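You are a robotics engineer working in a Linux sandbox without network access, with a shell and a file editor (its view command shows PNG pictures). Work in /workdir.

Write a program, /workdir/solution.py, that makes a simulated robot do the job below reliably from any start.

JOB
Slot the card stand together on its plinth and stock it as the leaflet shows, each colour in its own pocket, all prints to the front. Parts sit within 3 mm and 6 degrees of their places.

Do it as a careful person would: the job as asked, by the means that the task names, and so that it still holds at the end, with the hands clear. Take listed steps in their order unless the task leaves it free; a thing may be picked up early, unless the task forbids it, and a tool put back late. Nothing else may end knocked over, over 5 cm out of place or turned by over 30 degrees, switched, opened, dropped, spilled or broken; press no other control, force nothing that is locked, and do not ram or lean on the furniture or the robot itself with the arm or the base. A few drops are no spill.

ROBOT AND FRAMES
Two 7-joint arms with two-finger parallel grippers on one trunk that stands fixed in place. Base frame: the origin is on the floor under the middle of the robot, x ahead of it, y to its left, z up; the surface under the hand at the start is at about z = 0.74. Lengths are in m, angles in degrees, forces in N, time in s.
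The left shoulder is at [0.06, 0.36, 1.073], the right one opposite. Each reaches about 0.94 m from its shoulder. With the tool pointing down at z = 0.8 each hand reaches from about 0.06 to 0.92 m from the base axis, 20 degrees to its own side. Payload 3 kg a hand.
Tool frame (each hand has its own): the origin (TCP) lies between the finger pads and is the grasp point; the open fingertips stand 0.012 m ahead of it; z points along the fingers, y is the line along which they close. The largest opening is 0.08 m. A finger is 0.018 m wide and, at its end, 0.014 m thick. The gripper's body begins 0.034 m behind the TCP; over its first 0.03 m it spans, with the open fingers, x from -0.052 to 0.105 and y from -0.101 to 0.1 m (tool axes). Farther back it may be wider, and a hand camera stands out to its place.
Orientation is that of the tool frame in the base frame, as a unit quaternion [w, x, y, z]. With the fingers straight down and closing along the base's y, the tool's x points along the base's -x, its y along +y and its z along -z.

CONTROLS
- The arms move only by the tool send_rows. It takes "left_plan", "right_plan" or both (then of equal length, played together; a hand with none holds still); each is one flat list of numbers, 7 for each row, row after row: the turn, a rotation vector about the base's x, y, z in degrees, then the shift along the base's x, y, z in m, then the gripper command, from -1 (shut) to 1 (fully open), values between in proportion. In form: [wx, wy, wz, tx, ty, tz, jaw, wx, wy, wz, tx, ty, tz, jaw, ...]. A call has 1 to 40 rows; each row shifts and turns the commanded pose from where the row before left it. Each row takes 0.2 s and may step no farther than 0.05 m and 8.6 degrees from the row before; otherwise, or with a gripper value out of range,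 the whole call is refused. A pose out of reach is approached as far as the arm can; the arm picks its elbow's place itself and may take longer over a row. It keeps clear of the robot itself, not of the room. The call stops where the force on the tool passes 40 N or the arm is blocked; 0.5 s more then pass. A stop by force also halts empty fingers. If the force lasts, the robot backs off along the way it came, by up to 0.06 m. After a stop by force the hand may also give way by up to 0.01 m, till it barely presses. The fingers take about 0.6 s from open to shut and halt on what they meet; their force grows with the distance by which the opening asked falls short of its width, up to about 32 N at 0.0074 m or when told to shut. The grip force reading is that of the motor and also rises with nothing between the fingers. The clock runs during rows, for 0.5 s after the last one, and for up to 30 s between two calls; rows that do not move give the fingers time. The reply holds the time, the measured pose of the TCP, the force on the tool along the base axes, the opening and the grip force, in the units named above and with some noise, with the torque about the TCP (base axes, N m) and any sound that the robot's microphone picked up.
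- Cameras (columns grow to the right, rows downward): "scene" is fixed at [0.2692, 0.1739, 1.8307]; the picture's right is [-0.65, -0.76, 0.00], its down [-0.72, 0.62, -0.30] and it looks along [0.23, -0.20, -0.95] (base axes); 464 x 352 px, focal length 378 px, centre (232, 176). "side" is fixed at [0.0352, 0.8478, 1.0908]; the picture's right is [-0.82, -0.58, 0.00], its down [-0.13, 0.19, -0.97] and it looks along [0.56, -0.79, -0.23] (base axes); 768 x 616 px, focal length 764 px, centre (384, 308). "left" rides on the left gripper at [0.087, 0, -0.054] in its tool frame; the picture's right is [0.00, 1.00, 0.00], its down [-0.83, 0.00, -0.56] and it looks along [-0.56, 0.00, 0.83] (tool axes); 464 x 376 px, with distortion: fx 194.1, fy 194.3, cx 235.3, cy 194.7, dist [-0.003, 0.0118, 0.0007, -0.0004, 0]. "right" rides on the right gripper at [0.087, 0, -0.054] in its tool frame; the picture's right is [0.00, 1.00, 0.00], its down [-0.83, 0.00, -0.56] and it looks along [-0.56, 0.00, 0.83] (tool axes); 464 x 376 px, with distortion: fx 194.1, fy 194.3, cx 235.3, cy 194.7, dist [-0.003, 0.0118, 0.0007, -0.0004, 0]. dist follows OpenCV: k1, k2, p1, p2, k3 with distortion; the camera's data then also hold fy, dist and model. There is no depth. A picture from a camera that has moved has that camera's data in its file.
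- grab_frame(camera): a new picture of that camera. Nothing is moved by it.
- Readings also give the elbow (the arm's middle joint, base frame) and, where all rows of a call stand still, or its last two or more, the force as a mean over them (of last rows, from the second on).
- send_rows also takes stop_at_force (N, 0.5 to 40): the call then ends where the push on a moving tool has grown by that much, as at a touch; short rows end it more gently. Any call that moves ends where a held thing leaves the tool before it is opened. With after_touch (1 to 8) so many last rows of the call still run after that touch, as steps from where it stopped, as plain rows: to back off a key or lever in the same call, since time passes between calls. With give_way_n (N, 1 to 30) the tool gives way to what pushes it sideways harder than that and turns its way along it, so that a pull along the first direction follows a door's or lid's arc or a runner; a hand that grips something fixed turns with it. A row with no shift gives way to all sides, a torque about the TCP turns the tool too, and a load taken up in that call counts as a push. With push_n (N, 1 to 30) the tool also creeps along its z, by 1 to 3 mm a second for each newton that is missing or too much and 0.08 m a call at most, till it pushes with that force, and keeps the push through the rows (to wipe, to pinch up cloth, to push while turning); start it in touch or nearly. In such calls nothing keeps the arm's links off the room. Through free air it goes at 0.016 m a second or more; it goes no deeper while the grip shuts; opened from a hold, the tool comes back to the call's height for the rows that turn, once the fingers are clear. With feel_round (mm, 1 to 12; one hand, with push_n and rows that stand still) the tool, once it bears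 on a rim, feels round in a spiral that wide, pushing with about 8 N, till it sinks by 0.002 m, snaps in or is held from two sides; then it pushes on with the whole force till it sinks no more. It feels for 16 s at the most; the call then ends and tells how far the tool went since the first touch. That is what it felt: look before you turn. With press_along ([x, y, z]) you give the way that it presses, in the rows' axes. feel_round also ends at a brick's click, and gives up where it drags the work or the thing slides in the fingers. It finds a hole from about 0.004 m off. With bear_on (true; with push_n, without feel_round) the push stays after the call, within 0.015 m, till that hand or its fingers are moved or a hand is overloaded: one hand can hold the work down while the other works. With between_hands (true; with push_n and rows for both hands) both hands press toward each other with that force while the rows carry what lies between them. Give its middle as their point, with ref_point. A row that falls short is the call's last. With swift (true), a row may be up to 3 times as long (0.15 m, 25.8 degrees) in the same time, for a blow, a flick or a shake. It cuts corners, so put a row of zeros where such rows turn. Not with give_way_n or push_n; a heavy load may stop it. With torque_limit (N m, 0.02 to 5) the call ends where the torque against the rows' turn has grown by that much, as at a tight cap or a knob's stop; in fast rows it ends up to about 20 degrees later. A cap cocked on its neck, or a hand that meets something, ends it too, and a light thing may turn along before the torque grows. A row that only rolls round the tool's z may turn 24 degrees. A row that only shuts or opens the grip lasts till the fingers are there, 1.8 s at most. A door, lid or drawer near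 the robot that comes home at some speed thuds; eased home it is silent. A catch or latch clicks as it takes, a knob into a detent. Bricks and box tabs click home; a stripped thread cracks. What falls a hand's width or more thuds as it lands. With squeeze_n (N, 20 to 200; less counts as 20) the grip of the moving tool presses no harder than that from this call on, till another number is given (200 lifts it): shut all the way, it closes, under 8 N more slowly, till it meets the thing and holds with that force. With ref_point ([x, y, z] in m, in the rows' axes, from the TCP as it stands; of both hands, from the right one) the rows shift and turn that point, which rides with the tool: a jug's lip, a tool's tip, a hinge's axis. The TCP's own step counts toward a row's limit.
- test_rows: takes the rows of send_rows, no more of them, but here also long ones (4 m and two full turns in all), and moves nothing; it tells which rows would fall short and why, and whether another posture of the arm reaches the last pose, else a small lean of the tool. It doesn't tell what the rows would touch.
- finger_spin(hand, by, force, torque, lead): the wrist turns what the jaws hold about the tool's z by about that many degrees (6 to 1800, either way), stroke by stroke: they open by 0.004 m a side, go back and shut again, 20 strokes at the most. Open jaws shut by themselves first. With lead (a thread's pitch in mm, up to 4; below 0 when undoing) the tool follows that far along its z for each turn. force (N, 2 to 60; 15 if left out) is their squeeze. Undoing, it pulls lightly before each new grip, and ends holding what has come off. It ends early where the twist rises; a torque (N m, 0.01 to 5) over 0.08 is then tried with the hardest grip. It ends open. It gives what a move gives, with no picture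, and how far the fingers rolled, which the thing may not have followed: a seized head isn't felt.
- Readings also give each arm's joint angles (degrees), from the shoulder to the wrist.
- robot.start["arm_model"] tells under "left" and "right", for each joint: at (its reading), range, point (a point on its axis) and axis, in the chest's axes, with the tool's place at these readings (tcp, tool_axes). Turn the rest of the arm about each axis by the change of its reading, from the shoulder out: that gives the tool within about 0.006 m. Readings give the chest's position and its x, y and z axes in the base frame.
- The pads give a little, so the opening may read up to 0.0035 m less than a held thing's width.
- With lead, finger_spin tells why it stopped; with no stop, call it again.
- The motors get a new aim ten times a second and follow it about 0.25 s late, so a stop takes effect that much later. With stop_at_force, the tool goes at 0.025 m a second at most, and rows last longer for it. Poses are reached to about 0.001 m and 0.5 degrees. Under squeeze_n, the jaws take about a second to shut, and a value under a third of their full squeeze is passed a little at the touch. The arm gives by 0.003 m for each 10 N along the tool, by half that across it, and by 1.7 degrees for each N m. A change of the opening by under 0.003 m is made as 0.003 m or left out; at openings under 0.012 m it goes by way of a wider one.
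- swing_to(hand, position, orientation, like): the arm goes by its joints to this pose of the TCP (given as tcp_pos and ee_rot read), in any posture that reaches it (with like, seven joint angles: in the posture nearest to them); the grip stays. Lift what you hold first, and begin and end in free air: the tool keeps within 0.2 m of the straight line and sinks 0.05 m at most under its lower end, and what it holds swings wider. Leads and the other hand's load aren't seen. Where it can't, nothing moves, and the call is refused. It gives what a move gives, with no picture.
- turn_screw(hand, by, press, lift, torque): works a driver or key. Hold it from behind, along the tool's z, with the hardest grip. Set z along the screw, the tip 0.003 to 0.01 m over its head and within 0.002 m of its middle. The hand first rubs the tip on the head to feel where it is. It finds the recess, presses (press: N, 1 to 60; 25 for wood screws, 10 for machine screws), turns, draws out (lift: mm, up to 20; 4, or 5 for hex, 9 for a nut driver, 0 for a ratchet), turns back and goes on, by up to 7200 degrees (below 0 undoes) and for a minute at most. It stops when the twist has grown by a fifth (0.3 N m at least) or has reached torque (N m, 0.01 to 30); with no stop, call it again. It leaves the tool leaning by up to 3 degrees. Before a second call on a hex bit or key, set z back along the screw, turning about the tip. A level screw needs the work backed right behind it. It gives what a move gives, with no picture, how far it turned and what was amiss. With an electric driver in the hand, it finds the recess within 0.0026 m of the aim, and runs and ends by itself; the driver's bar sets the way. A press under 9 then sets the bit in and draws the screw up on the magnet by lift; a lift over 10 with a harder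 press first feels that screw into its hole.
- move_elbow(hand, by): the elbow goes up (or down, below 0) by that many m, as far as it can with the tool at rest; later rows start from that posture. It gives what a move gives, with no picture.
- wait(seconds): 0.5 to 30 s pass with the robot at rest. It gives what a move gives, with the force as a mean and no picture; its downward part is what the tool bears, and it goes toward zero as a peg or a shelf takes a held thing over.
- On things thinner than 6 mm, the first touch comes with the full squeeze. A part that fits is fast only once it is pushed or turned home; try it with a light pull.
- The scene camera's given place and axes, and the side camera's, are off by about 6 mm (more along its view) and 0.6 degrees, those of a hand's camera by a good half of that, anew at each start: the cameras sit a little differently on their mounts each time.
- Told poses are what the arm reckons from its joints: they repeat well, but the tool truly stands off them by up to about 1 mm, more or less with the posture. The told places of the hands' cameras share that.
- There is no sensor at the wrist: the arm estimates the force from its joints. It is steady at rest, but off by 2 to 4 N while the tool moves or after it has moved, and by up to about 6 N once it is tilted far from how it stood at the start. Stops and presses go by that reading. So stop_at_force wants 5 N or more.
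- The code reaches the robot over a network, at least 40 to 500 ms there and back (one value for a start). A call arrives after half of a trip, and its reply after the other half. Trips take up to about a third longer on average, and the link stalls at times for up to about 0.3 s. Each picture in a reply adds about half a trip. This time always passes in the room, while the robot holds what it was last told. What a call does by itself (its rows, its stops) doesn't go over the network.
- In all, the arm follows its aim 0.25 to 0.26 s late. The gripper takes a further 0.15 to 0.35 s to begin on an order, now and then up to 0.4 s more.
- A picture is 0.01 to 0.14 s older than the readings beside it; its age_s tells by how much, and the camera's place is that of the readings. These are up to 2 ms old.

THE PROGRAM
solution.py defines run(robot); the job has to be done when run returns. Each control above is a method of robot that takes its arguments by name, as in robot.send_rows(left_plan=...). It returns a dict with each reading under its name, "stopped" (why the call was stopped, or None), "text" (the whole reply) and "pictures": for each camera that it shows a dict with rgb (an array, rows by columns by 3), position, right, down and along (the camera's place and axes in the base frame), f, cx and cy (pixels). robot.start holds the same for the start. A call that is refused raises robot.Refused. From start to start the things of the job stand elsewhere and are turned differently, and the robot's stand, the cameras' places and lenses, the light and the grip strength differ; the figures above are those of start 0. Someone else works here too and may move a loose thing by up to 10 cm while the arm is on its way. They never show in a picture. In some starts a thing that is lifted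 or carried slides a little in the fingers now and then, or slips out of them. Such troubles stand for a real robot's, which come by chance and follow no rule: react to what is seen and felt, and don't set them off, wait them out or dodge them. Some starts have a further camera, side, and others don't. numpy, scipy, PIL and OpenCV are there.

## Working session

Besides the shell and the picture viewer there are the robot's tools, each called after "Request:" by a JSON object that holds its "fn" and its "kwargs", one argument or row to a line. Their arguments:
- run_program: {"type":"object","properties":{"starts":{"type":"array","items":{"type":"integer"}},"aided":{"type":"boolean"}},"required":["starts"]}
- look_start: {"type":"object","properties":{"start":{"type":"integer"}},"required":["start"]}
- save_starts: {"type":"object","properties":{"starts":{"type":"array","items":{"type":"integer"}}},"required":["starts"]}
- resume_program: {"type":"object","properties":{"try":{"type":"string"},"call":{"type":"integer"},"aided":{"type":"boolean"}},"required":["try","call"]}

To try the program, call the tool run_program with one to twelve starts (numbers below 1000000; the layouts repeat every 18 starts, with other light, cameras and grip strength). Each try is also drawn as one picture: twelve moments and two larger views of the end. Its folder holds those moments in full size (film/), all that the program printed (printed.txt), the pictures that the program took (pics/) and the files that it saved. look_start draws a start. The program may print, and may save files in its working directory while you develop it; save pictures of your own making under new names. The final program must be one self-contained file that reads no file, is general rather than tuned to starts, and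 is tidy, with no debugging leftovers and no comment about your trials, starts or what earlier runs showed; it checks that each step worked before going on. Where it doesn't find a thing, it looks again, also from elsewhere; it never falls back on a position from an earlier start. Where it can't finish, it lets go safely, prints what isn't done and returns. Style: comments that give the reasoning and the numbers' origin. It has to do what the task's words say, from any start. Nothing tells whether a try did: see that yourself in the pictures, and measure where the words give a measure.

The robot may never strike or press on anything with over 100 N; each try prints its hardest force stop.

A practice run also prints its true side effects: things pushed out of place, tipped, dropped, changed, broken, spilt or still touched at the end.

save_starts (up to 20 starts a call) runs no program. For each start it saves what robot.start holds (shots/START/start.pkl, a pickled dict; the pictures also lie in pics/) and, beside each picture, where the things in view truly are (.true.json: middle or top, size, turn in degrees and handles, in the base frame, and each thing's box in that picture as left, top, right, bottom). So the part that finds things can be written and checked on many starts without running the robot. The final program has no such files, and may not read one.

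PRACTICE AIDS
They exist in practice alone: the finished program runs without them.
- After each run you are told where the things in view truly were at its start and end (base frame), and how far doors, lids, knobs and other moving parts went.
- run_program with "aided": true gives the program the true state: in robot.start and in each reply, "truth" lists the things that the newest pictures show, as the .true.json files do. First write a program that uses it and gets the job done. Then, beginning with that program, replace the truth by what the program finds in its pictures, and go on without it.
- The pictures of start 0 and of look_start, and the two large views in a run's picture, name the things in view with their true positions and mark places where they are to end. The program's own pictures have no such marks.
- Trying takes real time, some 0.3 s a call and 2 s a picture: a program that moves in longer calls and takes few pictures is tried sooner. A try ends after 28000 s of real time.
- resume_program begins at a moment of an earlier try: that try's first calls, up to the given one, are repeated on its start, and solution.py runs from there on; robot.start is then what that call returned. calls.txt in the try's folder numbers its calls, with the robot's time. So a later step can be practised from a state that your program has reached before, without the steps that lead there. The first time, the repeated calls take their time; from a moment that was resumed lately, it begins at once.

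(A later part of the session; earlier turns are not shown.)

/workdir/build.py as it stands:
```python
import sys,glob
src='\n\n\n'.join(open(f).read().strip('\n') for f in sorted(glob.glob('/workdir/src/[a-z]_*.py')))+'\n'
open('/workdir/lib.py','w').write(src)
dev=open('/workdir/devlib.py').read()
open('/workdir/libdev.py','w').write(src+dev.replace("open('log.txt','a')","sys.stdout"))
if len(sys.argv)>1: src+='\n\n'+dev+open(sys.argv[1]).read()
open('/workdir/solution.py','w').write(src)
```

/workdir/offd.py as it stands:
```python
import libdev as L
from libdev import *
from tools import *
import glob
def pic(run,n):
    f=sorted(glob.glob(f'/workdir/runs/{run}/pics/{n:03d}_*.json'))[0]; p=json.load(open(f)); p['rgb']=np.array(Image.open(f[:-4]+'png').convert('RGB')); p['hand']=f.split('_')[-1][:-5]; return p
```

```bash
cd /workdir && cat src/e_find.py
```

```text
# ---------------------------------------------------------------- finding things by their colours

def merits(*wanted, worth=1.0, **special):
    """What a pixel of each kind says for a surface of the wanted kinds. The ground speaks against
    it; the colour of some other thing says nothing, since that thing may stand in front."""
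    table = dict.fromkeys(NAMES, 0.0)
    table.update(white=-1, pale=-0.7, brown=-1, mat=-1, other=-0.5, dark=-0.3)
    if "brown" in wanted or "white" in wanted:
        table.update(wood=-0.3)
    if "wood" in wanted or "white" in wanted:
        table.update(pale=worth / 2)  # overexposed wood, or white in warm light
    table.update(dict.fromkeys(wanted, worth), **special)
    return tuple(table.values())


class Pattern:
    """Surface points with their area normals, and the merits that hold at each."""

    def __init__(self, *patches):
        self.points = np.concatenate([p for p, _, _ in patches]).astype(np.float32)
        self.normals = np.concatenate([n for _, n, _ in patches]).astype(np.float32)
        self.tables = tuple(dict.fromkeys(table for _, _, table in patches))
        self.layer = np.concatenate([np.full(len(p), self.tables.index(table)) for p, _, table in patches])


def pattern_of(thing, pitch):
    points, normals = thing.shape.skin(pitch)
    if thing.colour == "white":  # the table is white too, so it counts in full only on darker ground
        return Pattern((points, normals, merits("white", worth=0.2, print=1)))
    if thing.shape is not PACK:
        return Pattern((points, normals, merits(thing.colour)))
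    # The label is 64 x 86 mm, white with flowers in the pack's colour. White counts for it only
    # where the colour frames it ("print"), or the table would be taken for a label.
    front = normals[:, 1] < 0
    label = front & (abs(points[:, 0]) < 32 * MM) & (abs(points[:, 2]) < 43 * MM)
    tables = (merits(thing.colour, print=-0.2), merits(thing.colour, print=0.6, white=-0.5, pale=-0.4),
              merits(thing.colour, worth=0.5, print=1, white=-0.1, pale=-0.1, brown=-0.6))
    return Pattern(*[(points[part], normals[part], table)
                     for part, table in zip((~front, front & ~label, label), tables)])


def flat_patch(boxes, pitch, table, cut=()):
    """The face y = 0 of boxes on the leaflet, given as [x0, x1, z0, z1] in mm."""
    points, normals = Shape(*[[[a, b, 0, 1, c, d] for a, b, c, d in rows] for rows in (boxes, cut)]).skin(pitch)
    front = normals[:, 1] < 0
    return points[front], normals[front], table


def leaflet_pattern():
    """The bottom row of the leaflet: the finished stand on the left, the map on the right."""
    plan, cells, stand = [63, 141, 11, 80], [70, 133, 29, 69], [-122, -82, 22, 68]
    return Pattern(flat_patch([plan], 7, merits("wood", worth=2), [cells]),
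                   flat_patch([cells], 7, merits(*PACK_COLOURS, worth=3)),
                   flat_patch([stand], 10, merits(*PACK_COLOURS, "wood", "teal", "dark", "mat", "brown")),
                   flat_patch([[-200, 200, 5, 90]], 16, merits("white", worth=0.3), [plan, [-140, -65, 5, 90]]))


def rack_pattern(parts):
    """The base's bare rim, and the top 20 mm of each part, which its neighbours do not hide."""
    points, normals = RACK.skin(16)
    rim = (normals[:, 2] > 0) & ((abs(points[:, 0]) > 0.1) | (points[:, 1] < -0.1))
    patches = [(points[rim], normals[rim], merits("brown"))]
    for part in parts:
        points, normals = part.shape.skin(20)
        top = points[:, 2] > part.shape.high[2] - (60 if part.shape is CHEEK else 20) * MM
        patches.append((put(part.local, points[top]), normals[top] @ part.local[:3, :3].T, merits(part.colour)))
    return Pattern(*patches)


class Evidence:
    """Views in which the robot and the things already known no longer count."""

    def __init__(self, views, known=(), colour=None):
        self.views, self.kinds, self.maps = views, [], {}
        for view in views:
            kinds, robot = view.kinds.copy(), view.cover(view.robot)
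            for thing in known:
                own = view.shows(thing.colour, "white", "pale", "other", "dark") | (thing.shape is LEAFLET)
                kinds[view.cover(Solids([(thing.shape.hull, thing.T)])) & own] = HIDDEN
            if colour in PACK_COLOURS:
                framed = self._framed((kinds == NAMES.index(colour)) & ~robot)
                kinds[framed & ~view.shows(*PACK_COLOURS, "mat")] = NAMES.index("print")
            elif colour == "white":
                framed = self._framed(view.shows("mat")) | self._framed(view.shows("brown"))
                kinds[framed & view.shows("white", "pale") & (kinds != HIDDEN)] = NAMES.index("print")
            kinds[robot] = HIDDEN
            self.kinds.append(kinds)

    @staticmethod
    def _framed(mask):
        """The convex hulls of the mask's patches, with gaps of up to 6 pixels bridged."""
        framed = np.zeros(mask.shape, np.uint8)
        count, patches = cv2.connectedComponents(cv2.dilate(np.uint8(mask), np.ones((7, 7))))
        for i in np.nonzero(np.bincount(patches[mask], minlength=count) > 40)[0]:
            cv2.fillConvexPoly(framed, cv2.convexHull(cv2.findNonZero(np.uint8(mask & (patches == i)))), 1)
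        return framed > 0

    def match(self, pattern, poses, blur):
        """For each pose, the area (m2) that bears the pattern out, less the area against it."""
        key = pattern.tables, blur
        if key not in self.maps:
            self.maps.clear()  # they are large, so only the latest are kept
            self.maps[key] = [np.stack([cv2.GaussianBlur(np.float32(table)[kinds], (0, 0), blur)
                                        for table in pattern.tables]) for kinds in self.kinds]
        gain = np.zeros(len(poses))
        for view, layers in zip(self.views, self.maps[key]):
            C = (view.base.T @ poses).astype(np.float32)
            points = C[:, :3, :3] @ pattern.points.T + C[:, :3, 3:]
            facing = -((C[:, :3, :3] @ pattern.normals.T) * points).sum(1) / np.sqrt((points ** 2).sum(1))
            depth = np.maximum(points[:, 2], 0.01)
            u, v = [(points[:, a] / depth * view.focal[a] + view.centre[a] + 0.5).astype(np.int32) for a in (0, 1)]
            inside = (u >= 0) & (u < view.size[0]) & (v >= 0) & (v < view.size[1]) & (facing > 0)
            gain += (layers[pattern.layer, v * inside, u * inside] * facing * inside).sum(1)
        return gain

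    def share(self, pattern, T):
        """Of the area that says something, the net share for the pattern; and that area per view."""
        either = copy.copy(pattern)
        either.tables = tuple(tuple(map(abs, table)) for table in pattern.tables)
        area = self.match(either, T[None], 0.7)[0]
        return self.match(pattern, T[None], 0.7)[0] / max(area, 1e-9), area / len(self.views)

    def likely_places(self, colours, region, height, count):
        """Places in the region ((x0, x1), (y0, y1)) where most views show one of the colours."""
        lattice = np.insert(grid(region, 0.015), 2, height, axis=2)
        places = lattice.reshape(-1, 3)
        heat, sights = np.zeros(len(places)), np.full(len(places), 1.5)  # one view alone proves little
        for view, kinds in zip(self.views, self.kinds):
            masks = np.stack([np.isin(kinds, [NAMES.index(c) for c in colours]), kinds != HIDDEN], 2)
            found = cv2.remap(cv2.GaussianBlur(np.float32(masks), (0, 0), 7),
                              np.float32(view.project(lattice)), None, cv2.INTER_NEAREST)
            heat += np.sqrt(found[..., 0].ravel())
            sights += found[..., 1].ravel()
        return places[np.argsort(-heat / sights)[:count]]

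    def climb(self, pattern, poses, wander, blurs, keep, loose=None, ceiling=0):
        """The best few of the poses, each moved by trial and error to where it matches best.
        `wander` is the spread of the first trials, about the base axes. A `loose` shape rests
        with its lowest corner between the table and the ceiling (m) over it."""
        random = np.random.default_rng(0)
        for blur in blurs:
            gain = np.concatenate([self.match(pattern, poses[i:i + 1000], blur) for i in range(0, len(poses), 1000)])
            poses = poses[np.argsort(-gain)[:keep]]
            for shrink in (1, 0.8, 0.6, 0.5):
                moves = from_twist(random.normal(size=(len(poses), 16, 6)) * wander * shrink * blur / blurs[0]
                                   * (random.random((len(poses), 16, 6)) < 0.6) * (np.arange(16) > 0)[:, None])
                trials = np.repeat(poses[:, None], 16, 1)
                trials[..., :3, :3] = moves[..., :3, :3] @ trials[..., :3, :3]
                trials[..., :3, 3] += moves[..., :3, 3]
                if loose:
                    foot = (trials[..., 2, :3] @ loose.corners.T).min(-1) + trials[..., 2, 3] - TABLE
                    trials[..., 2, 3] += np.clip(foot, 0, ceiling) - foot
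                gain = self.match(pattern, trials.reshape(-1, 4, 4), blur).reshape(-1, 16)
                poses = trials[np.arange(len(poses)), gain.argmax(1)]
            keep = max(keep // 2, 2)
        return poses[np.argsort(-gain.max(1))]


def grid(region, pitch):
    return np.stack(np.meshgrid(*[np.arange(a, b, pitch) for a, b in region]), -1)


def every_way(places, rests, yaws):
    """Poses for all places, ways to rest (poses over a place on the ground) and yaws."""
    turned = np.array([turn("z", yaw) @ rest for rest in rests for yaw in yaws])
    poses = np.tile(turned, (len(places), 1, 1, 1))
    poses[..., :2, 3] += places[:, None, :2]
    poses[..., 2, 3] += TABLE
    return poses.reshape(-1, 4, 4)


def resting(shape, *turns):
    """The shape, turned in these ways, on the ground with its middle over the origin."""
    out = []
    for T in turns:
        corners = put(T, shape.corners)
        out.append(pose(-np.r_[put(T, shape.middle)[:2], corners[:, 2].min()]) @ T)
    return out


class Scene:
    """All things of the job, with their poses as far as they are known."""

    REGION = ((0.2, 0.92), (-0.66, 0.62))  # the table within the arms' reach

    def __init__(self):
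        self.plinth = Thing("plinth", PLINTH, "wood")
        self.leaflet = Thing("leaflet", LEAFLET, "white")
        self.rack, self.tray = Thing("rack", RACK, "brown"), Thing("tray", TRAY, "brown")
        self.cheeks = [Thing(f"cheek {i + 1}", CHEEK, "wood") for i in range(2)]
        self.boards = [Thing(f"board {i + 1}", shape, colour)
                       for i, (shape, colour) in enumerate(zip(BOARDS, ("teal", "white", "white", "teal")))]
        self.sign = Thing("price sign", SIGN, "dark")
        self.shelves = [Thing(f"shelf {i + 1}", SHELF, "wood") for i in range(3)]
        self.packs = [Thing(f"{colour} pack", PACK, colour) for colour in PACK_COLOURS]
        self.racked = [self.sign, *self.boards, *self.cheeks]  # as the rack holds them
        self.things = [self.plinth, self.leaflet, self.rack, self.tray, *self.racked, *self.shelves, *self.packs]

    def known(self, *but):
        return [thing for thing in self.things if thing.local is not None and thing not in but]

    def family(self, thing):
        """The thing and all that rides on it."""
        return [part for part in self.known() if thing in part.chain]

    def find_plinth(self, views):
        evidence, plinth = Evidence(views, self.known(self.plinth)), self.plinth
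        places = evidence.likely_places(["wood", "pale"], self.REGION, TABLE + 0.016, 150)
        starts = every_way(places, resting(PLINTH, np.eye(4)), range(-180, 0, 30))
        best = evidence.climb(pattern_of(plinth, 16), starts, spread((12, 12, 0), (0, 0, 8)), (5, 2.5, 1.2), 8)[0]
        if evidence.share(pattern_of(plinth, 16), best)[0] < 0.5:
            return False
        # Its outline is nearly square; only the slots tell which side is the front.
        trials = []
        for yaw in (0, 90, 180, 270):
            plinth.local = best @ turn("z", yaw)
            sight = fit(views, [plinth], {plinth: spread((8, 8, 0), (0, 0, 5))}, self.known(), (6, 4, 3, 2))
            trials.append((sight[plinth][0], yaw, plinth.local))
        plinth.local = max(trials)[2]
        return True

    def find_base(self, base, views):
        """Looks for the plinth or the rack, with what is on it, within 0.12 m of where it was."""
        before, family, patches = base.T, self.family(base), []
        for part in family:
            T, (points, normals) = inv(before) @ part.T, part.shape.skin(18)
            # The parts hide one another, so the colour of any of them will do.
            patches.append((put(T, points), normals @ T[:3, :3].T, merits(part.colour, white=0, pale=0)))
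        starts = every_way(grid(before[:2, 3:] + [-0.12, 0.13], 0.02).reshape(-1, 2), resting(base.shape, np.eye(4)),
                           heading(before) + np.arange(-36, 37, 12))
        rough = Evidence(views, self.known(*family)).climb(
            Pattern(*patches), starts, spread((8, 8, 0), (0, 0, 5)), (5, 2.5, 1.2), 8)[0]
        trials = [(0.55, before)]
        # A fit may take one rim of a 5 mm edge for the other, so it is begun from either side too.
        for base.local in (before, rough, rough @ shift(y=4), rough @ shift(y=-4)):
            sight = fit(views, family, {base: spread((8, 8, 0), (0, 0, 4))}, self.known(), (6, 4, 3, 2, 1.5))
            trials.append((share_of(sight.values()), base.local))
        base.local = max(trials, key=lambda trial: trial[0])[1]
        return base.local is not before

    def find_leaflet(self, views):
        evidence, pattern = Evidence(views, self.known(self.leaflet)), leaflet_pattern()
        # It stands on a ledge 4 mm high; the starts have the map's middle over their place.
        lean = turn("x", -30)
        rest = pose(-put(lean, np.array([102, 0, 45]) * MM) * [1, 1, 0] + [0, 0, 4 * MM]) @ lean
        places = evidence.likely_places(PACK_COLOURS + ("wood",), ((0.55, 1.05), (-0.6, 0.5)), TABLE + 0.043, 400)
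        starts = every_way(places, [rest], (-110, -90, -70))
        for _ in range(4):
            best = evidence.climb(pattern, starts, spread((6, 6, 0), (0, 0, 2.5)), (3, 2, 1, 0.7), 12)[0]
            colours = self._map_colours(evidence, best).sum(0)
            # A pack that stands there looks much like the map, but has one colour only.
            if evidence.share(pattern, best)[0] > 0.5 and (colours > 0.03 * colours.sum()).sum() >= 4:
                self.leaflet.local = best
                return True
            starts = starts[np.linalg.norm(starts[:, :2, 3] - best[:2, 3], axis=1) > 0.05]
        return False

    @staticmethod
    def _map_colours(evidence, leaflet):
        """How much of each pack colour (columns) shows in each of the map's cells (rows)."""
        areas = np.zeros((6, 6))
        for (i, (x, z)), (j, colour) in itertools.product(enumerate(MAP_CELLS), enumerate(PACK_COLOURS)):
            only = tuple(float(name == colour) for name in NAMES)
            cell = Pattern(flat_patch([[x - 11, x + 11, z - 3, z + 3]], 3, only))
            areas[i, j] = evidence.match(cell, leaflet[None], 0.7)[0]
        return areas

    def read_map(self, views):
        """The packs in the order of the map's cells, or None if the views leave a doubt."""
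        areas = self._map_colours(Evidence(views, self.known(self.leaflet)), self.leaflet.T)
        order = areas.argmax(1)
        clear = len(set(order)) == 6 and (areas.max(1) > 0.6 * areas.sum(1)).all()
        return [self.packs[j] for j in order] if clear else None

    def find_rack(self, views):
        evidence, rack = Evidence(views, self.known(self.rack, *self.racked)), self.rack
        for i, part in enumerate(self.racked):  # 45 mm apart, the cheeks' tall ends to the right
            part.parent, part.local = rack, shift(0, 45 * (i - 3), 8) @ turn("z", -90 * (part.shape is CHEEK))
        pattern = rack_pattern(self.racked)
        # Floor and carpet share its colours, so every place is tried.
        starts = every_way(grid(self.REGION, 0.025).reshape(-1, 2), resting(RACK, np.eye(4)), range(-150, -29, 15))
        rack.local = evidence.climb(pattern, starts, spread((10, 10, 0), (0, 0, 5)), (5, 3, 1.5, 0.7), 16)[0]
        shown = [rack, *self.racked]
        sight = fit(views, shown, {rack: spread((5, 5, 1), (0, 0, 2))}, self.known(), (4, 3, 2, 1.5))
        found = np.median([share for share, _ in sight.values()]) > 0.5
        if not found:
            for thing in shown:
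                thing.local, thing.parent = None, None
        return found

    def find_tray(self, views):
        evidence, pattern = Evidence(views, self.known(self.tray)), pattern_of(self.tray, 22)
        # The floor is brown too, so the search keeps to where the shelves and packs lie.
        middle = np.median([thing.T[:2, 3] for thing in self.shelves + self.packs if thing.local is not None], 0)
        places = evidence.likely_places(["brown"], middle[:, None] + [-0.15, 0.15], TABLE + 0.008, 150)
        starts = every_way(places, resting(TRAY, np.eye(4)), range(-180, 0, 30))
        self.tray.local = evidence.climb(pattern, starts, spread((15, 15, 0), (0, 0, 6)), (6, 3, 1.5), 8)[0]
        fit(views, [self.tray], {self.tray: spread((10, 10, 0), (0, 0, 3))}, self.known(), (8, 5, 3, 2))

    def find_loose(self, thing, views, region=REGION, heights=(0.02, 0.06)):
        """Looks for a part that stands, leans or lies in the region, with its middle near one of
        these heights over the table; says whether it is there."""
        others, shape = self.known(thing, self.tray, self.rack), thing.shape
        across = "y" if shape is CHEEK else "x"
        leans = (0, 90, -90, 40, -40) if thing in self.racked else (0, 90, -90)
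        rests = resting(shape, *[turn(across, lean) for lean in leans], *[turn("y", 90)] * (shape is PACK))
        coarse, fine, middle = pattern_of(thing, 16), pattern_of(thing, 7), pose(shape.middle)
        ceiling, before = max(heights) - 0.044, (thing.local, thing.parent)
        for _ in range(3):
            evidence, starts = Evidence(views, others, thing.colour), []
            for height in heights:
                places = evidence.likely_places([thing.colour, "print"][thing.colour == "white":], region,
                                                TABLE + height, 35)
                poses = every_way(places, rests, range(0, 360, 20))
                poses[:, 2, 3] += np.clip(TABLE + height - (poses @ middle)[:, 2, 3], 4 * MM, ceiling - 8 * MM)
                starts.append(poses)
            rough = evidence.climb(coarse, np.concatenate(starts), spread((7, 7, 3), (5, 5, 9)), (4, 3), 24,
                                   shape, ceiling)[:6]
            both_ways = np.concatenate([rough, rough @ middle @ turn("z", 180) @ inv(middle)])
            thing.parent = None
            thing.local = evidence.climb(fine, both_ways, spread(2.5, 3), (2, 1.3, 0.7), 6, shape, ceiling)[0]
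            edges, count = fit(views, [thing], {thing: spread(4, 5)}, self.known(), (3, 2, 1.5, 1.5))[thing]
            # In its true pose a part bears out well over half of its area and of its edges.
            if evidence.share(fine, thing.T)[0] > 0.4 and edges > 0.5 and count > 25:
                return True
            others.append(copy.copy(thing))  # something else of that colour: look past it
        thing.local, thing.parent = before
        return False

    def colour_fits(self, thing, views):
        """Edges alone can be found in wood grain too; this asks whether the colour is there."""
        evidence = Evidence(views, self.known(thing, self.tray, self.rack), thing.colour)
        return evidence.share(pattern_of(thing, 7), thing.T)[0] > -0.3

    def read_print(self, pack, views):
        """Turns a pack's frame so that its print is on the right face and the right way up,
        as far as the views show that."""
        if self._label(pack, views, 12.2) > self._label(pack, views, -12.2):
            pack.local, pack.read = pack.local @ turn("z", 180), False
        top, bottom = [self._writing(pack, views, end) for end in (1, -1)]
        if not pack.read and abs(top - bottom) > 0.028 and max(top, bottom) >= 0.05:
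            pack.local, pack.read = pack.local @ turn("y", 180 * (bottom > top)), True

    def _colours(self, pack, marks, view):
        """The colours at marks (mm) on a face of a pack, which of them are in sight, and how many
        pixels a mm makes there, as the mean of both ways across the face."""
        marks = np.array(marks) * MM
        sight = put(inv(pack.T), view.eye) - marks.mean(0)
        facing = max(sight[1] * np.sign(marks[0, 1]), 0) / np.linalg.norm(sight)
        marks = put(pack.T, marks)
        at, hidden = view.project(marks), solids_of(self.known(pack)).hide(marks, view.eye)
        seen = (at > 2).all(1) & (at < np.array(view.size) - 3).all(1) & ~hidden & ~view.robot.hide(marks, view.eye)
        colours = cv2.remap(view.rgb, np.float32(at[None]), None, cv2.INTER_LINEAR)[0] / view.cast + 1
        return colours, seen, view.focal[0] * MM / np.linalg.norm(sight) * np.sqrt(facing)

    def _label(self, pack, views, y):
        """How much the views speak for a label on this face. In any light, the least of red, green
        and blue is over 0.8 of the greatest on a label, and under 0.7 on plain card."""
        marks, votes = [[x, y, z] for x in range(-26, 27, 13) for z in range(-36, 37, 12)], 0
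        for colours, seen, sharpness in (self._colours(pack, marks, view) for view in views):
            if seen.sum() >= 8 and sharpness > 0.35:
                paleness = np.percentile(colours[seen].min(1) / colours[seen].max(1), 60)
                votes += np.clip(paleness - 0.75, -0.1, 0.1) * sharpness ** 2
        return votes

    def _writing(self, pack, views, end):
        """How much darker the label is 34 mm from its middle than just above and below. The greeting
        makes that 0.08 to 0.3 at the top; beside the stems it is 0.02 at most. Unseen counts as 0.05."""
        marks = [[x, -12.2, end * z] for z in (25.5, 32.5, 35, 40.5) for x in np.r_[-18:-8:1.5, 9:19:1.5]]
        best = 0.55, 0.05
        for colours, seen, sharpness in (self._colours(pack, marks, view) for view in views):
            if seen.all() and sharpness > best[0]:
                rows = colours.reshape(4, -1).mean(1)
                best = sharpness, 1 - rows[1:3].sum() / rows[::3].sum()
        return best[1]
```

```bash
cd /workdir && cat src/d_sight.py; cat devlib.py
```

```text
# ---------------------------------------------------------------- pictures and exact poses

class Link:
    """A pose that rides on a parent (an arm or another link) or stands in the base frame."""

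    def __init__(self, local=None, parent=None):
        self.local, self.parent = local, parent

    @property
    def chain(self):
        return (self.parent.chain if self.parent else []) + [self]

    @property
    def T(self):
        return self.parent.T @ self.local if self.parent else self.local

    def attach(self, parent):
        self.local, self.parent = inv(parent.T) @ self.T if parent else self.T, parent


class Thing(Link):
    def __init__(self, name, shape, colour):
        super().__init__()
        self.name, self.shape, self.colour = name, shape, colour
        self.seat = None   # where it belongs on the plinth, once its turn has come
        self.last = None   # where it was when it was lost from sight
        self.read = False  # whether its print has shown which way is up


def solids_of(things):
    return Solids([(thing.shape.boxes, thing.T) for thing in things])


# Hue (degrees), saturation and value that each material spans once white is balanced, as measured
# under many lights. The first entry that fits a pixel names it.
KINDS = {"pink": (-58, -4, 0.13, 0.52, 0.22, 2), "red": (-8, 9, 0.4, 1, 0.15, 2),
         "yellow": (45, 68, 0.38, 1, 0.2, 2), "green": (92, 130, 0.26, 1, 0.1, 2),
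         "blue": (205, 244, 0.26, 1, 0.08, 2), "purple": (252, 300, 0.22, 1, 0.08, 2),
         "wood": (30, 50, 0.18, 0.62, 0.35, 2), "pale": (28, 66, 0.09, 0.3, 0.6, 2),
         "brown": (8, 30, 0.1, 1, 0.16, 0.85), "mat": (135, 165, 0.24, 0.7, 0.16, 2),
         "teal": (110, 190, 0.1, 0.24, 0.2, 2), "white": (-60, 300, 0, 0.2, 0.33, 2),
         "dark": (-60, 300, 0, 1, 0, 0.33)}
NAMES = list(KINDS) + ["other", "hidden", "print"]
HIDDEN = NAMES.index("hidden")
PACK_COLOURS = tuple(NAMES[:6])
GAMMA = 2.1  # of the cameras' grey levels, near that of sRGB


def white_of(rgb):
    """The colour cast: table, leaflet and fingers make near-white the commonest pale colour."""
    pale = rgb[::3, ::3].reshape(-1, 3)
    pale = pale[(pale.max(1) < 250) & (pale.min(1) > 60)]
    casts, cast = np.log(pale[:, ::2] / pale[:, 1:2]), np.array([0.04, -0.05])
    for radius in (0.2, 0.15, 0.1, 0.06, 0.04, 0.04):
        near = np.linalg.norm(casts - cast, axis=1) < radius
        cast = casts[near].mean(0) if near.any() else cast
    return np.exp([cast[0], 0, cast[1]])


class Mount(Link):
    """What all pictures of a camera share: its error against the told place, and its cast."""

    def __init__(self):
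        super().__init__(np.eye(4))
        self.casts = []


Samples = collections.namedtuple("Samples", "points at normals outline")


def beside(samples, at, normals, reach):
    """Which samples have one of these edge pixels within reach, running the same way."""
    across, along = [np.subtract((samples.at * way).sum(1)[:, None], way @ at.T)
                     for way in (samples.normals, samples.normals[:, ::-1] * [1, -1])]
    return ((abs(across) < reach) & (abs(along) < 2.5) & (abs(samples.normals @ normals.T) > 0.8)).any(1)


class View:
    """One picture, freed of its distortion; `robot` holds the boxes of what moves and hides."""

    def __init__(self, picture, mount, robot):
        # The told centre counts from the picture's corner, OpenCV from the first pixel's middle.
        self.focal = np.array([picture["f"], picture.get("fy", picture["f"])])
        self.centre = np.array([picture["cx"], picture["cy"]]) - 0.5
        K = np.r_[np.c_[np.diag(self.focal), self.centre], [[0, 0, 1]]]
        rgb = np.asarray(picture["rgb"], np.float32)
        self.size = rgb.shape[1::-1]
        maps = cv2.initUndistortRectifyMap(K, np.array(picture.get("dist", [0.0] * 5), float), None, K,
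                                           self.size, cv2.CV_32FC1)
        self.rgb = cv2.remap(rgb, *maps, cv2.INTER_CUBIC, borderMode=cv2.BORDER_REPLICATE).clip(0)
        # The lens blurs light, not grey levels; in those a bright part would look 0.9 pixels too wide.
        self.light = (self.rgb / 255) ** GAMMA
        axes = Rotation.from_matrix(np.c_[picture["right"], picture["down"], picture["along"]])
        # The chain from the base frame to the camera; `stand` can take up an error of the arm.
        self.mount = mount
        self.stand = Link(np.eye(4), mount)
        self.base = Link(inv(pose(picture["position"], axes.as_matrix())), self.stand)
        self.robot = robot
        mount.casts.append(white_of(rgb))
        self.cast = np.median(mount.casts, 0)
        balanced = cv2.GaussianBlur(self.rgb, (0, 0), 0.6) / (255 * self.cast)
        hue, sat, val = cv2.split(cv2.cvtColor(balanced.astype(np.float32), cv2.COLOR_RGB2HSV))
        hue = (hue + 60) % 360 - 60
        fits = [(hue >= a) & (hue <= b) & (sat >= c) & (sat <= d) & (val >= e) & (val <= f)
                for a, b, c, d, e, f in KINDS.values()]
        self.kinds = np.select(fits, range(len(fits)), NAMES.index("other")).astype(np.uint8)
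        # Where the mat meets wood, the blur mixes a thin line of the green pack's hue.
        mat, wood = [cv2.dilate(np.uint8(self.shows(*names)), np.ones((5, 5))) > 0
                     for names in (("mat", "teal"), ("wood", "pale", "brown"))]
        self.kinds[self.shows("green") & mat & wood] = NAMES.index("other")

    def shows(self, *names):
        return np.isin(self.kinds, [NAMES.index(name) for name in names])

    @property
    def eye(self):
        return inv(self.base.T)[:3, 3]

    def pixels(self, points):
        """Where points in the camera's frame are seen."""
        return points[..., :2] / np.maximum(points[..., 2:], 0.01) * self.focal + self.centre

    def project(self, points):
        return self.pixels(put(self.base.T, points))

    def cover(self, solids):
        """Mask of the pixels that these boxes cover, and one pixel more."""
        mask = np.zeros(self.kinds.shape, np.uint8)
        for corners in put(self.base.T, solids.corners):
            if corners[:, 2].max() > 0.02:
                cv2.fillConvexPoly(mask, cv2.convexHull(self.pixels(corners).round().astype(np.int32)), 1)
        return cv2.dilate(mask, np.ones((3, 3))) > 0

    def edge_samples(self, thing, solids):
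        """Points on the thing's edges that are in sight, 4 pixels apart."""
        edges, T, eye = thing.shape.edges, thing.T, self.eye
        ends = self.project(put(T, edges[:, :2]))
        run = ends[:, 1] - ends[:, 0]
        length = np.linalg.norm(run, axis=1)
        facing = (np.einsum("nfi,ni->nf", edges[:, 2:], put(inv(T), eye) - edges[:, 0]) > 0).sum(1)
        counts = np.clip(length / 4 - 0.3, 0, 80).astype(int) * (facing > 0)
        edge = np.repeat(np.arange(len(edges)), counts)
        share = np.concatenate([(np.arange(n) + 0.65) / (n + 0.3) for n in counts])
        points = edges[edge, 0] + (edges[edge, 1] - edges[edge, 0]) * share[:, None]
        outside = put(T, points + edges[edge, 2:].sum(1) * 0.3 * MM)
        at = self.project(outside)
        keep = (at > 8).all(1) & (at < np.array(self.size) - 9).all(1) & (put(self.base.T, outside)[:, 2] > 0.03)
        keep[keep] = ~solids.hide(outside[keep], eye) & ~self.robot.hide(outside[keep], eye)
        edge = edge[keep]
        return Samples(points[keep], at[keep], run[edge, ::-1] * [-1, 1] / length[edge, None], facing[edge] == 1)

    def distinct_samples(self, shown, scene, reach):
        """For each thing shown, the edge points and normals that no other edge runs close beside."""
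        solids = solids_of(scene)
        seen = {thing: self.edge_samples(thing, solids) for thing in shown}
        if any(len(samples.at) for samples in seen.values()):
            seen.update({thing: self.edge_samples(thing, solids) for thing in scene if thing not in seen})
        for thing in shown:
            own, others = seen[thing], [samples for other, samples in seen.items() if other is not thing]
            # Of a thing's own edges its outline is the clearer, so only a crease gives way to that.
            doubtful = ~own.outline & beside(own, own.at[own.outline], own.normals[own.outline], max(3, reach + 1))
            if others:
                doubtful |= beside(own, np.concatenate([samples.at for samples in others]),
                                   np.concatenate([samples.normals for samples in others]), min(3, reach + 1))
            if not doubtful.all():
                yield thing, own.points[~doubtful], own.normals[~doubtful]

    def find_edges(self, at, normals, reach):
        """The sharpest change of colour within reach across each pixel place, and a weight."""
        steps = np.arange(-reach - 1, reach + 1.01, 0.25)
        grid = (at[:, None, None] + normals[:, None, None] * steps[:, None]
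                + (normals[:, ::-1] * [1, -1])[:, None, None] * np.linspace(-2, 2, 5)[:, None, None])
        grid = grid.reshape(len(at), -1, 2).astype(np.float32)
        light = cv2.remap(self.light, grid, None, cv2.INTER_CUBIC).reshape(len(at), 5, -1, 3).mean(1)
        # Back to grey levels, by one factor for each profile, which leaves its shape as it is.
        profile = light * 255 / GAMMA / light.mean(1, keepdims=True).clip(0.002) ** (1 - 1 / GAMMA)
        slope, steps = np.linalg.norm(profile[:, 6:] - profile[:, :-6], axis=2), steps[4:-4]
        before, here, after = slope[:, :-2], slope[:, 1:-1], slope[:, 2:]
        merit = here * (here >= before) * (here > after) * np.exp(-0.5 * (steps / (0.7 * reach)) ** 2)
        best = np.arange(len(at)), merit.argmax(1)
        bend = before[best] - 2 * here[best] + after[best] - 1e-9
        offset = steps[best[1]] + 0.125 * np.clip((before[best] - after[best]) / bend, -1, 1)
        # Grain gives slopes of up to about 6 grey levels; from 30 on an edge is certain.
        return at + normals * offset[:, None], np.clip((here[best] - 6) / 24, 0, 1) * (merit[best] > 0)


def spread(mm, degrees):
    """How far a pose may be off: one number or three for the shifts, and so for the turns."""
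    return np.r_[np.broadcast_to(mm, 3) * MM, np.broadcast_to(degrees, 3) * DEG] + 1e-7


def fit(views, shown, free, scene, reaches=(4, 3, 2, 1.5, 1.5)):
    """Moves the links in `free` (each with its spread) until the edges of the things `shown` lie
    on edges in the views; `scene` lists all that can hide them. Returns for each shown thing the
    share of its edge samples that found an edge, and their number."""
    column = {link: 6 * i for i, link in enumerate(free)}
    guess = [inv(link.local) for link in free]
    stiffness = np.concatenate(list(free.values())) ** -2
    for reach in reaches:
        marks = [(view, thing, points, normals, *view.find_edges(view.project(put(thing.T, points)), normals, reach))
                 for view in views for thing, points, normals in view.distinct_samples(shown, scene, reach)]
        for _ in range(3):
            H = np.diag(stiffness)
            pull = stiffness * np.concatenate([to_twist(G @ link.local) for G, link in zip(guess, free)])
            tally = {thing: np.zeros(2) for thing in shown}
            for view, thing, points, normals, found, weights in marks:
                chain, stages = view.base.chain + thing.chain, []
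                for link in chain[::-1]:
                    stages.insert(0, points)
                    points = put(link.local, points)
                miss = ((view.pixels(points) - found) * normals).sum(1)
                scaled = normals * view.focal / points[:, 2:]
                lever = np.c_[scaled, -(scaled * points[:, :2]).sum(1) / points[:, 2]]
                J = np.zeros((len(points), len(pull)))
                for link, stage in zip(chain, stages):
                    lever = lever @ link.local[:3, :3]
                    if link in column:
                        J[:, column[link]:column[link] + 6] = np.c_[lever, np.cross(stage, lever)]
                # Neighbouring samples share their errors, so each counts as good to 0.7 pixels.
                trust = weights / (1 + (miss / (0.3 * reach)) ** 2) / 0.7 ** 2
                H += J.T @ (J * trust[:, None])
                pull += J.T @ (trust * miss)
                tally[thing] += ((weights > 0.1) & (abs(miss) < 1)).sum(), len(miss)
            for link, move in zip(free, np.linalg.solve(H, -pull).reshape(-1, 6)):
                link.local = link.local @ from_twist(move)
    return {thing: (good / max(count, 1), count) for thing, (good, count) in tally.items()}


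def share_of(sights):
    """The share of all their edge samples that fits of several things bore out."""
    return sum(share * count for share, count in sights) / max(sum(count for _, count in sights), 1)


# dev only: appended to the program by build.py; logging, snapshots, resume
import sys; sys.path.insert(0,"/workdir")
import pickle, time, os, sys, traceback
np.set_printoptions(precision=2,suppress=True,linewidth=200)
LOG=open('log.txt','a')
def note(*a):
    print(f'[{Rb.n}]',*a,file=LOG,flush=True)
class Rb:
    n=0; truth=None
    def __init__(s,r): s.r=r; s.start=r.start; s.Refused=r.Refused; Rb.truth=r.start.get('truth')
    def __getattr__(s,k):
        if k.startswith('__'): raise AttributeError(k)
        f=getattr(s.r,k)
        def g(**kw):
            Rb.n+=1
            try: rp=f(**kw)
            except s.Refused as e: note('  REFUSED',k,e); raise
            Rb.truth=rp.get('truth',Rb.truth)
            if k!='grab_frame':
                h=kw.get('hand') or ('left' if 'left_plan' in kw else 'right')
                o={a:b for a,b in kw.items() if not a.endswith('_plan') and a not in('hand','position','orientation','like')}
                extra=[f'{a}:{b}' for a,b in rp.items() if not a.startswith(('left_','right_','chest')) and 'joints allow' not in a and a not in('time_s','text','pictures','truth','stopped')]
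                note('  ',k[:5],h[0],len(kw.get(h+'_plan',[]))//7,o or '','t',rp['time_s'],np.round(np.array(rp[h+'_tcp_pos'])*1e3,1),'F',rp[h+'_ft_force'],'gap',round(rp[h+'_finger_gap']*1e3,1),(rp['stopped'] or '')[:150],*extra)
            return rp
        return g
def ov(v,things,k=2,scene=None):
    im=cv2.resize(np.clip(v.rgb,0,255).astype(np.uint8),None,fx=k,fy=k,interpolation=cv2.INTER_CUBIC); S=solids_of(scene or things)
    for t in things:
        P=v.edge_samples(t,S).points
        for u in v.project(put(t.T,P)):
            x,y=np.round((u+.5)*k-.5).astype(int); im[y,x:x+2]=(255,0,255)
    return im
def save_ov(tag,views,things,scene=None,k=2):
    cv2.imwrite(f'o{Rb.n:04d}_{tag}.jpg',np.hstack([ov(v,things,k,scene) for v in views])[...,::-1],[cv2.IMWRITE_JPEG_QUALITY,92])
def strip(job,f):
    r=job.robot; job.robot=None
    for a in job.arms: a.robot=None
    job.readings.pop('pictures',None)
    try: f()
    finally:
        job.robot=r
        for a in job.arms: a.robot=r
class Pk(pickle.Pickler):
    def persistent_id(s,o):
        if isinstance(o,Shape):
            return next((i for i,x in enumerate(SHAPES) if x is o),None)
        if isinstance(o,type) and globals().get(o.__name__) is o and o.__module__==__name__: return o.__name__
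class Un(pickle.Unpickler):
    def persistent_load(s,i): return SHAPES[i] if isinstance(i,int) else globals()[i]
SHAPES=[PLINTH,CHEEK,SIGN,SHELF,PACK,RACK,TRAY,LEAFLET,*BOARDS]
def snap(job,tag,extra=None):
    def f():
        with open(f's{Rb.n:04d}_{tag}.pkl','wb') as o: Pk(o).dump((job,extra))
    strip(job,f)
def unsnap(path,robot=None):
    job,extra=Un(open(path,'rb')).load(); job.robot=robot
    for a in job.arms: a.robot=robot
    Rb.n=int(os.path.basename(path)[1:5])
    return job,extra
_fit=fit
def fit(views,shown,free,scene,reaches=(4,3,2,1.5,1.5)):
    b={l:l.local for l in free}; r=_fit(views,shown,free,scene,reaches)
    if sum(c for _,c in r.values())>0: note('    fit',len(views),' '.join(f'{t.name}:{s:.2f}/{int(c)}' for t,(s,c) in r.items()),'|',' '.join(f'{getattr(l,"name",type(l).__name__)}{np.round(to_twist(inv(b[l])@l.local)/np.r_[[MM]*3,[DEG]*3],2)}' for l in list(free)[:3]))
    return r
import copy as _copy
_View_init=View.__init__
def _vi(s,picture,mount,robot): _View_init(s,picture,mount,robot); s.picture=picture
View.__init__=_vi
def _vget(s): return {k:v for k,v in s.__dict__.items() if k not in('rgb','light')}
def _vset(s,d):
    m=Mount(); _View_init(s,d['picture'],m,d['robot']); s.__dict__.update(d)
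View.__getstate__=_vget; View.__setstate__=_vset
def mm(T): return to_twist(T)/np.r_[[MM]*3,[DEG]*3]
def wrap(cls,name,before=None,after=None):
    f=getattr(cls,name)
    def g(s,*a,**k):
        if before: before(s,*a,**k)
        try: r=f(s,*a,**k)
        except Trouble as e:
            if not getattr(e,'seen',0): e.seen=1; note('TROUBLE in',name,':',e)
            raise
        if after: after(s,r,*a,**k)
        return r
    setattr(cls,name,g)
def tag(t): return t.name.replace(' ','')
def _meas(s,V,t,arms):
    P=s.scene.plinth; L=inv(P.T)@t.T; g=min((x@turn('z',y) for x in seats() for y in (0,180)),key=lambda x:np.linalg.norm((x[:2,3]-L[:2,3]))*3+abs(x[2,3]-L[2,3])*.02+apart(x,L)[1]*.01)
    if getattr(s,'cur',None) is not None: g=min((s.cur@turn('z',y) for y in (0,180)),key=lambda x:apart(x,L)[1])
    note('   REL',t.name,mm(inv(s.cur if getattr(s,'cur',None) is not None else g)@L@inv(g)@(s.cur if getattr(s,'cur',None) is not None else g)),'eye',put(inv(P.T),V[-1].eye)*1e3)
    snap(s,'m_'+tag(t),V)
def _adv(s,t,seat): s.cur=seat; note('ADVANCE',t.name); snap(s,'adv_'+tag(t))
wrap(Hands,'measure',after=_meas)
wrap(Job,'advance',before=_adv)
wrap(Watch,'inspect',before=lambda s,t,a:note('  inspect',t.name,a.name),after=lambda s,V,t,a:snap(s,'i_'+tag(t),V))
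wrap(Watch,'search',before=lambda s,t:note('  SEARCH',t.name))
wrap(Hands,'pick',before=lambda s,t,m,V:note('  pick',t.name,m.arm.name,'cost %.1f w %d open %d'%(m.cost,m.grasp.width,m.opening),'at',m.grasp.T[:3,3]*1e3,'dir',m.grasp.T[:3,2],'lean',(t.T@m.grasp.T)[:3,2]))
wrap(Hands,'set_down',before=lambda s,t,m:note('  SETDOWN',t.name,m.goal[:3,3],m.goal[2,:3]))
wrap(Hands,'insert'); wrap(Hands,'heights',after=lambda s,r,*a:note('  heights',r))
wrap(Scene,'_writing',after=lambda s,r,p,V,z:note('    writing',p.name,z,round(r,2)))
wrap(Hands,'recover',before=lambda s:(note('RECOVER'),snap(s,'rec')))
wrap(Planner,'next_move'); wrap(Planner,'aside',after=lambda s,r,t,*w:note('  aside',t.name,bool(r))); 
_bg=Watch.best_guess
def bg(s,t,V,*a):
    global note
    b=t.local; n=note; note=lambda *a:None
    try: _bg(s,t,V,*a)
    finally: note=n
    d=mm(inv(b)@t.local)
    if abs(d).max()>2.5: note('  RIVAL',t.name,d)
Watch.best_guess=bg
_fl=Scene.find_loose
def fl(s,t,V,*a,**k):
    r=_fl(s,t,V,*a,**k); note('   FIND',t.name,r,(put(t.T,t.shape.middle)*1e3,t.T[2,:3]) if r else ''); return r
Scene.find_loose=fl
wrap(Watch,'survey',after=lambda s,V,y:snap(s,'survey',V))
wrap(Watch,'look_about',after=lambda s,V,*a:snap(s,'about',V))
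wrap(Watch,'read_label',after=lambda s,V,p,*a:note('  LABEL',p.name,p.read,len(V),p.T[2,2].round(1)))
wrap(Hands,'tap_in',before=lambda s,t,taps,d:note('  TAPS',t.name,round(d,1)))
wrap(Hands,'post_watcher',after=lambda s,r,*a:len(r)==2 or note('  NOWATCHER'))
wrap(Job,'misplaced',after=lambda s,r:(note('MISPLACED',[t.name for t,_ in r]),snap(s,'end')))
wrap(Job,'install'); wrap(Watch,'search_base',before=lambda s,b:note('  SEARCH base',b.name))
```

```bash
cd /workdir && python -c "
import cv2,numpy as np
ims=[cv2.imread(f'runs/026_start6/p_{n}.jpg') for n in ('corner','notch','low','cheek')]
im=np.vstack([cv2.resize(i,None,fx=.5,fy=.5,interpolation=cv2.INTER_AREA) for i in ims]); print(im.shape); cv2.imwrite('v/a.png',im)"; grep -nE "room|FAIL|TROUBLE" runs/026_start6/log.txt | cut -c1-200; awk -F'[][]' '$2>=175 && $2<=181' runs/026_start6/log.txt | cut -c1-180
```

```text
(1004, 1005, 3)
11:[175] room [40.   35.87 37.63 40.  ] [ 9.82  7.96 23.99 24.  ]
39:[197] room [14.95] [53.21]
83:[236] room [31.38 19.09 34.11] [52.93 58.33 21.4 ]
112:[259] room [24.19] [38.41]
[175]     fit 2 board 2:0.97/268 | board 2[ 0.54  0.48  0.18 -0.18  0.07 -0.19]
[175] room [40.   35.87 37.63 40.  ] [ 9.82  7.96 23.99 24.  ]
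[176]    swing l 0  t 307.7 [443.1 181.5 816.6] F [-0.4, -1.0, 1.8] gap 79.9 
[177]    send_ l 1  t 309.3 [442.8 180.9 816.7] F [-0.3, -1.0, 1.9] gap 42.1 
[178]    send_ l 15 {'stop_at_force': 6} t 313.0 [443.1 181.2 773.9] F [-0.4, 0.1, 0.6] gap 42.1 
[178] hit False [0.08 0.41 2.56 0.06 0.13 0.07]
[180]    send_ l 1 {'squeeze_n': 200} t 314.9 [443.  181.1 774.1] F [-0.4, -0.1, 0.5] gap 0.0 
[180] GAP corner 0.0 want 28.279999999999998
[181]    send_ l 5  t 316.5 [443.1 181.5 813.8] F [1.4, -0.3, -0.1] gap 0.0 
```

View /workdir/v/a.png

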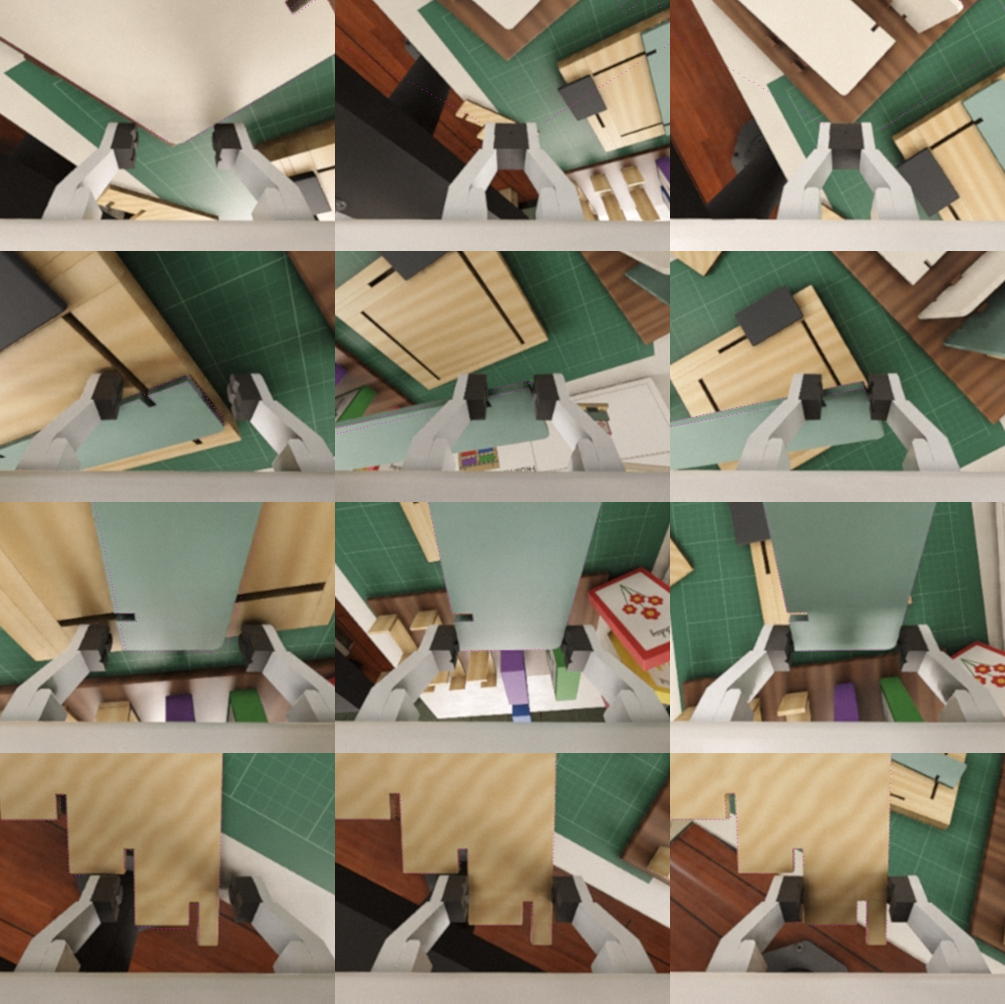

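```bash
cd /workdir
cat smoke.py; cat x4.py; python build.py x4.py && time python smoke.py "[0]" 2>&1 | tail -15
```

```text
# kinematic dry run: ideal robot, ideal sight; exercises travel, planner and the job's control flow
from offd import *
import sys,time
OUT=[]; L.note=lambda *a:OUT.append(' '.join(map(str,a))); L.snap=lambda *a:None
class Dry:
    class Refused(Exception): pass
    def __init__(s,n): s.start=load(n); s.n=0
    def st(s,a,T,q):
        x,y,z,w=Rotation.from_matrix(T[:3,:3]).as_quat(); h=a.name; s.n+=1
        return {h+'_tcp_pos':T[:3,3],h+'_ee_rot':[w,x,y,z],h+'_joint angles':q/DEG,h+'_finger_gap':max(a.opening,a.width*(a.opening==0))*MM,'stopped':None}
    def send_rows(s,left_plan=None,right_plan=None,**k):
        touch=0; a=s.J.left if left_plan else s.J.right; T=a.aim
        q,re=a.model.solve(T,a.joints); r=s.st(a,T,q[0]); a.aim=T
        if touch: r['stopped']='as much as was asked'
        if re[0]<0: r['out of reach']=1; OUT.append('OUT OF REACH')
        return r
    def swing_to(s,hand,position,orientation,like):
        a=getattr(s.J,hand); w,x,y,z=orientation
        return s.st(a,pose(position,Rotation.from_quat([x,y,z,w]).as_matrix()),np.array(like)*DEG)
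Hands.lower=staticmethod(lambda arm,tool:arm.line(tool) or True)
class V0:
    def __init__(s,arm): s.eye=put(arm.tool,CAMERA[:3,3]); s.stand=Link(np.eye(4))
L.fit=lambda views,shown,free,scene,reaches=0:{t:(1,100) for t in shown}
Cell.shoot=lambda s,arm:V0(arm); Scene.read_print=lambda s,p,V:setattr(p,'read',p.read or p.T[2,1]<.5); Scene.colour_fits=lambda *a:True
for n in eval(sys.argv[1]) if len(sys.argv)>1 else [0]:
    R=Dry(n); J=R.J=Job(R); S=J.scene; t0=time.time(); OUT.clear(); P=pickle.load(open(f'/workdir/data/s{n}.pkl','rb'))
    try:
        J.unseen=270; J.sweep(0)
        for t in S.things: t.local=P.get(t.name)
        for t in S.racked: t.attach(S.rack)
        for p in S.packs:
            if p.T[2,2]<-.9: p.local=p.local@turn('y',180)
        J.unseen=0; J.stock=[S.packs[i] for i in (0,2,4,1,3,5)]
        for st in J.steps(): J.install(*st); J.done.append(st)
        assert not J.misplaced(); J.stand_clear()
        res='ok'
    except Trouble as e: res='FAIL '+str(e)
    print(n,res,R.n,'calls',[o.split()[1] for o in OUT if 'SETDOWN' in o],[o[8:60] for o in OUT if 'TROUBLE' in o or 'OUT OF' in o][:4],round(time.time()-t0),flush=True)
    open(f'/workdir/v/smoke{n}.txt','w').write('\n'.join(OUT))
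_run=run
def run(robot):
    t0=time.time()
    try: _run(Rb(robot))
    except Exception as e: note(traceback.format_exc()); print('EXC',repr(e)[:100])
    note('END',time.time()-t0)
0 ok 393 calls [] [] 66
real	1m6.651s
user	1m5.175s
sys	0m0.900s
```

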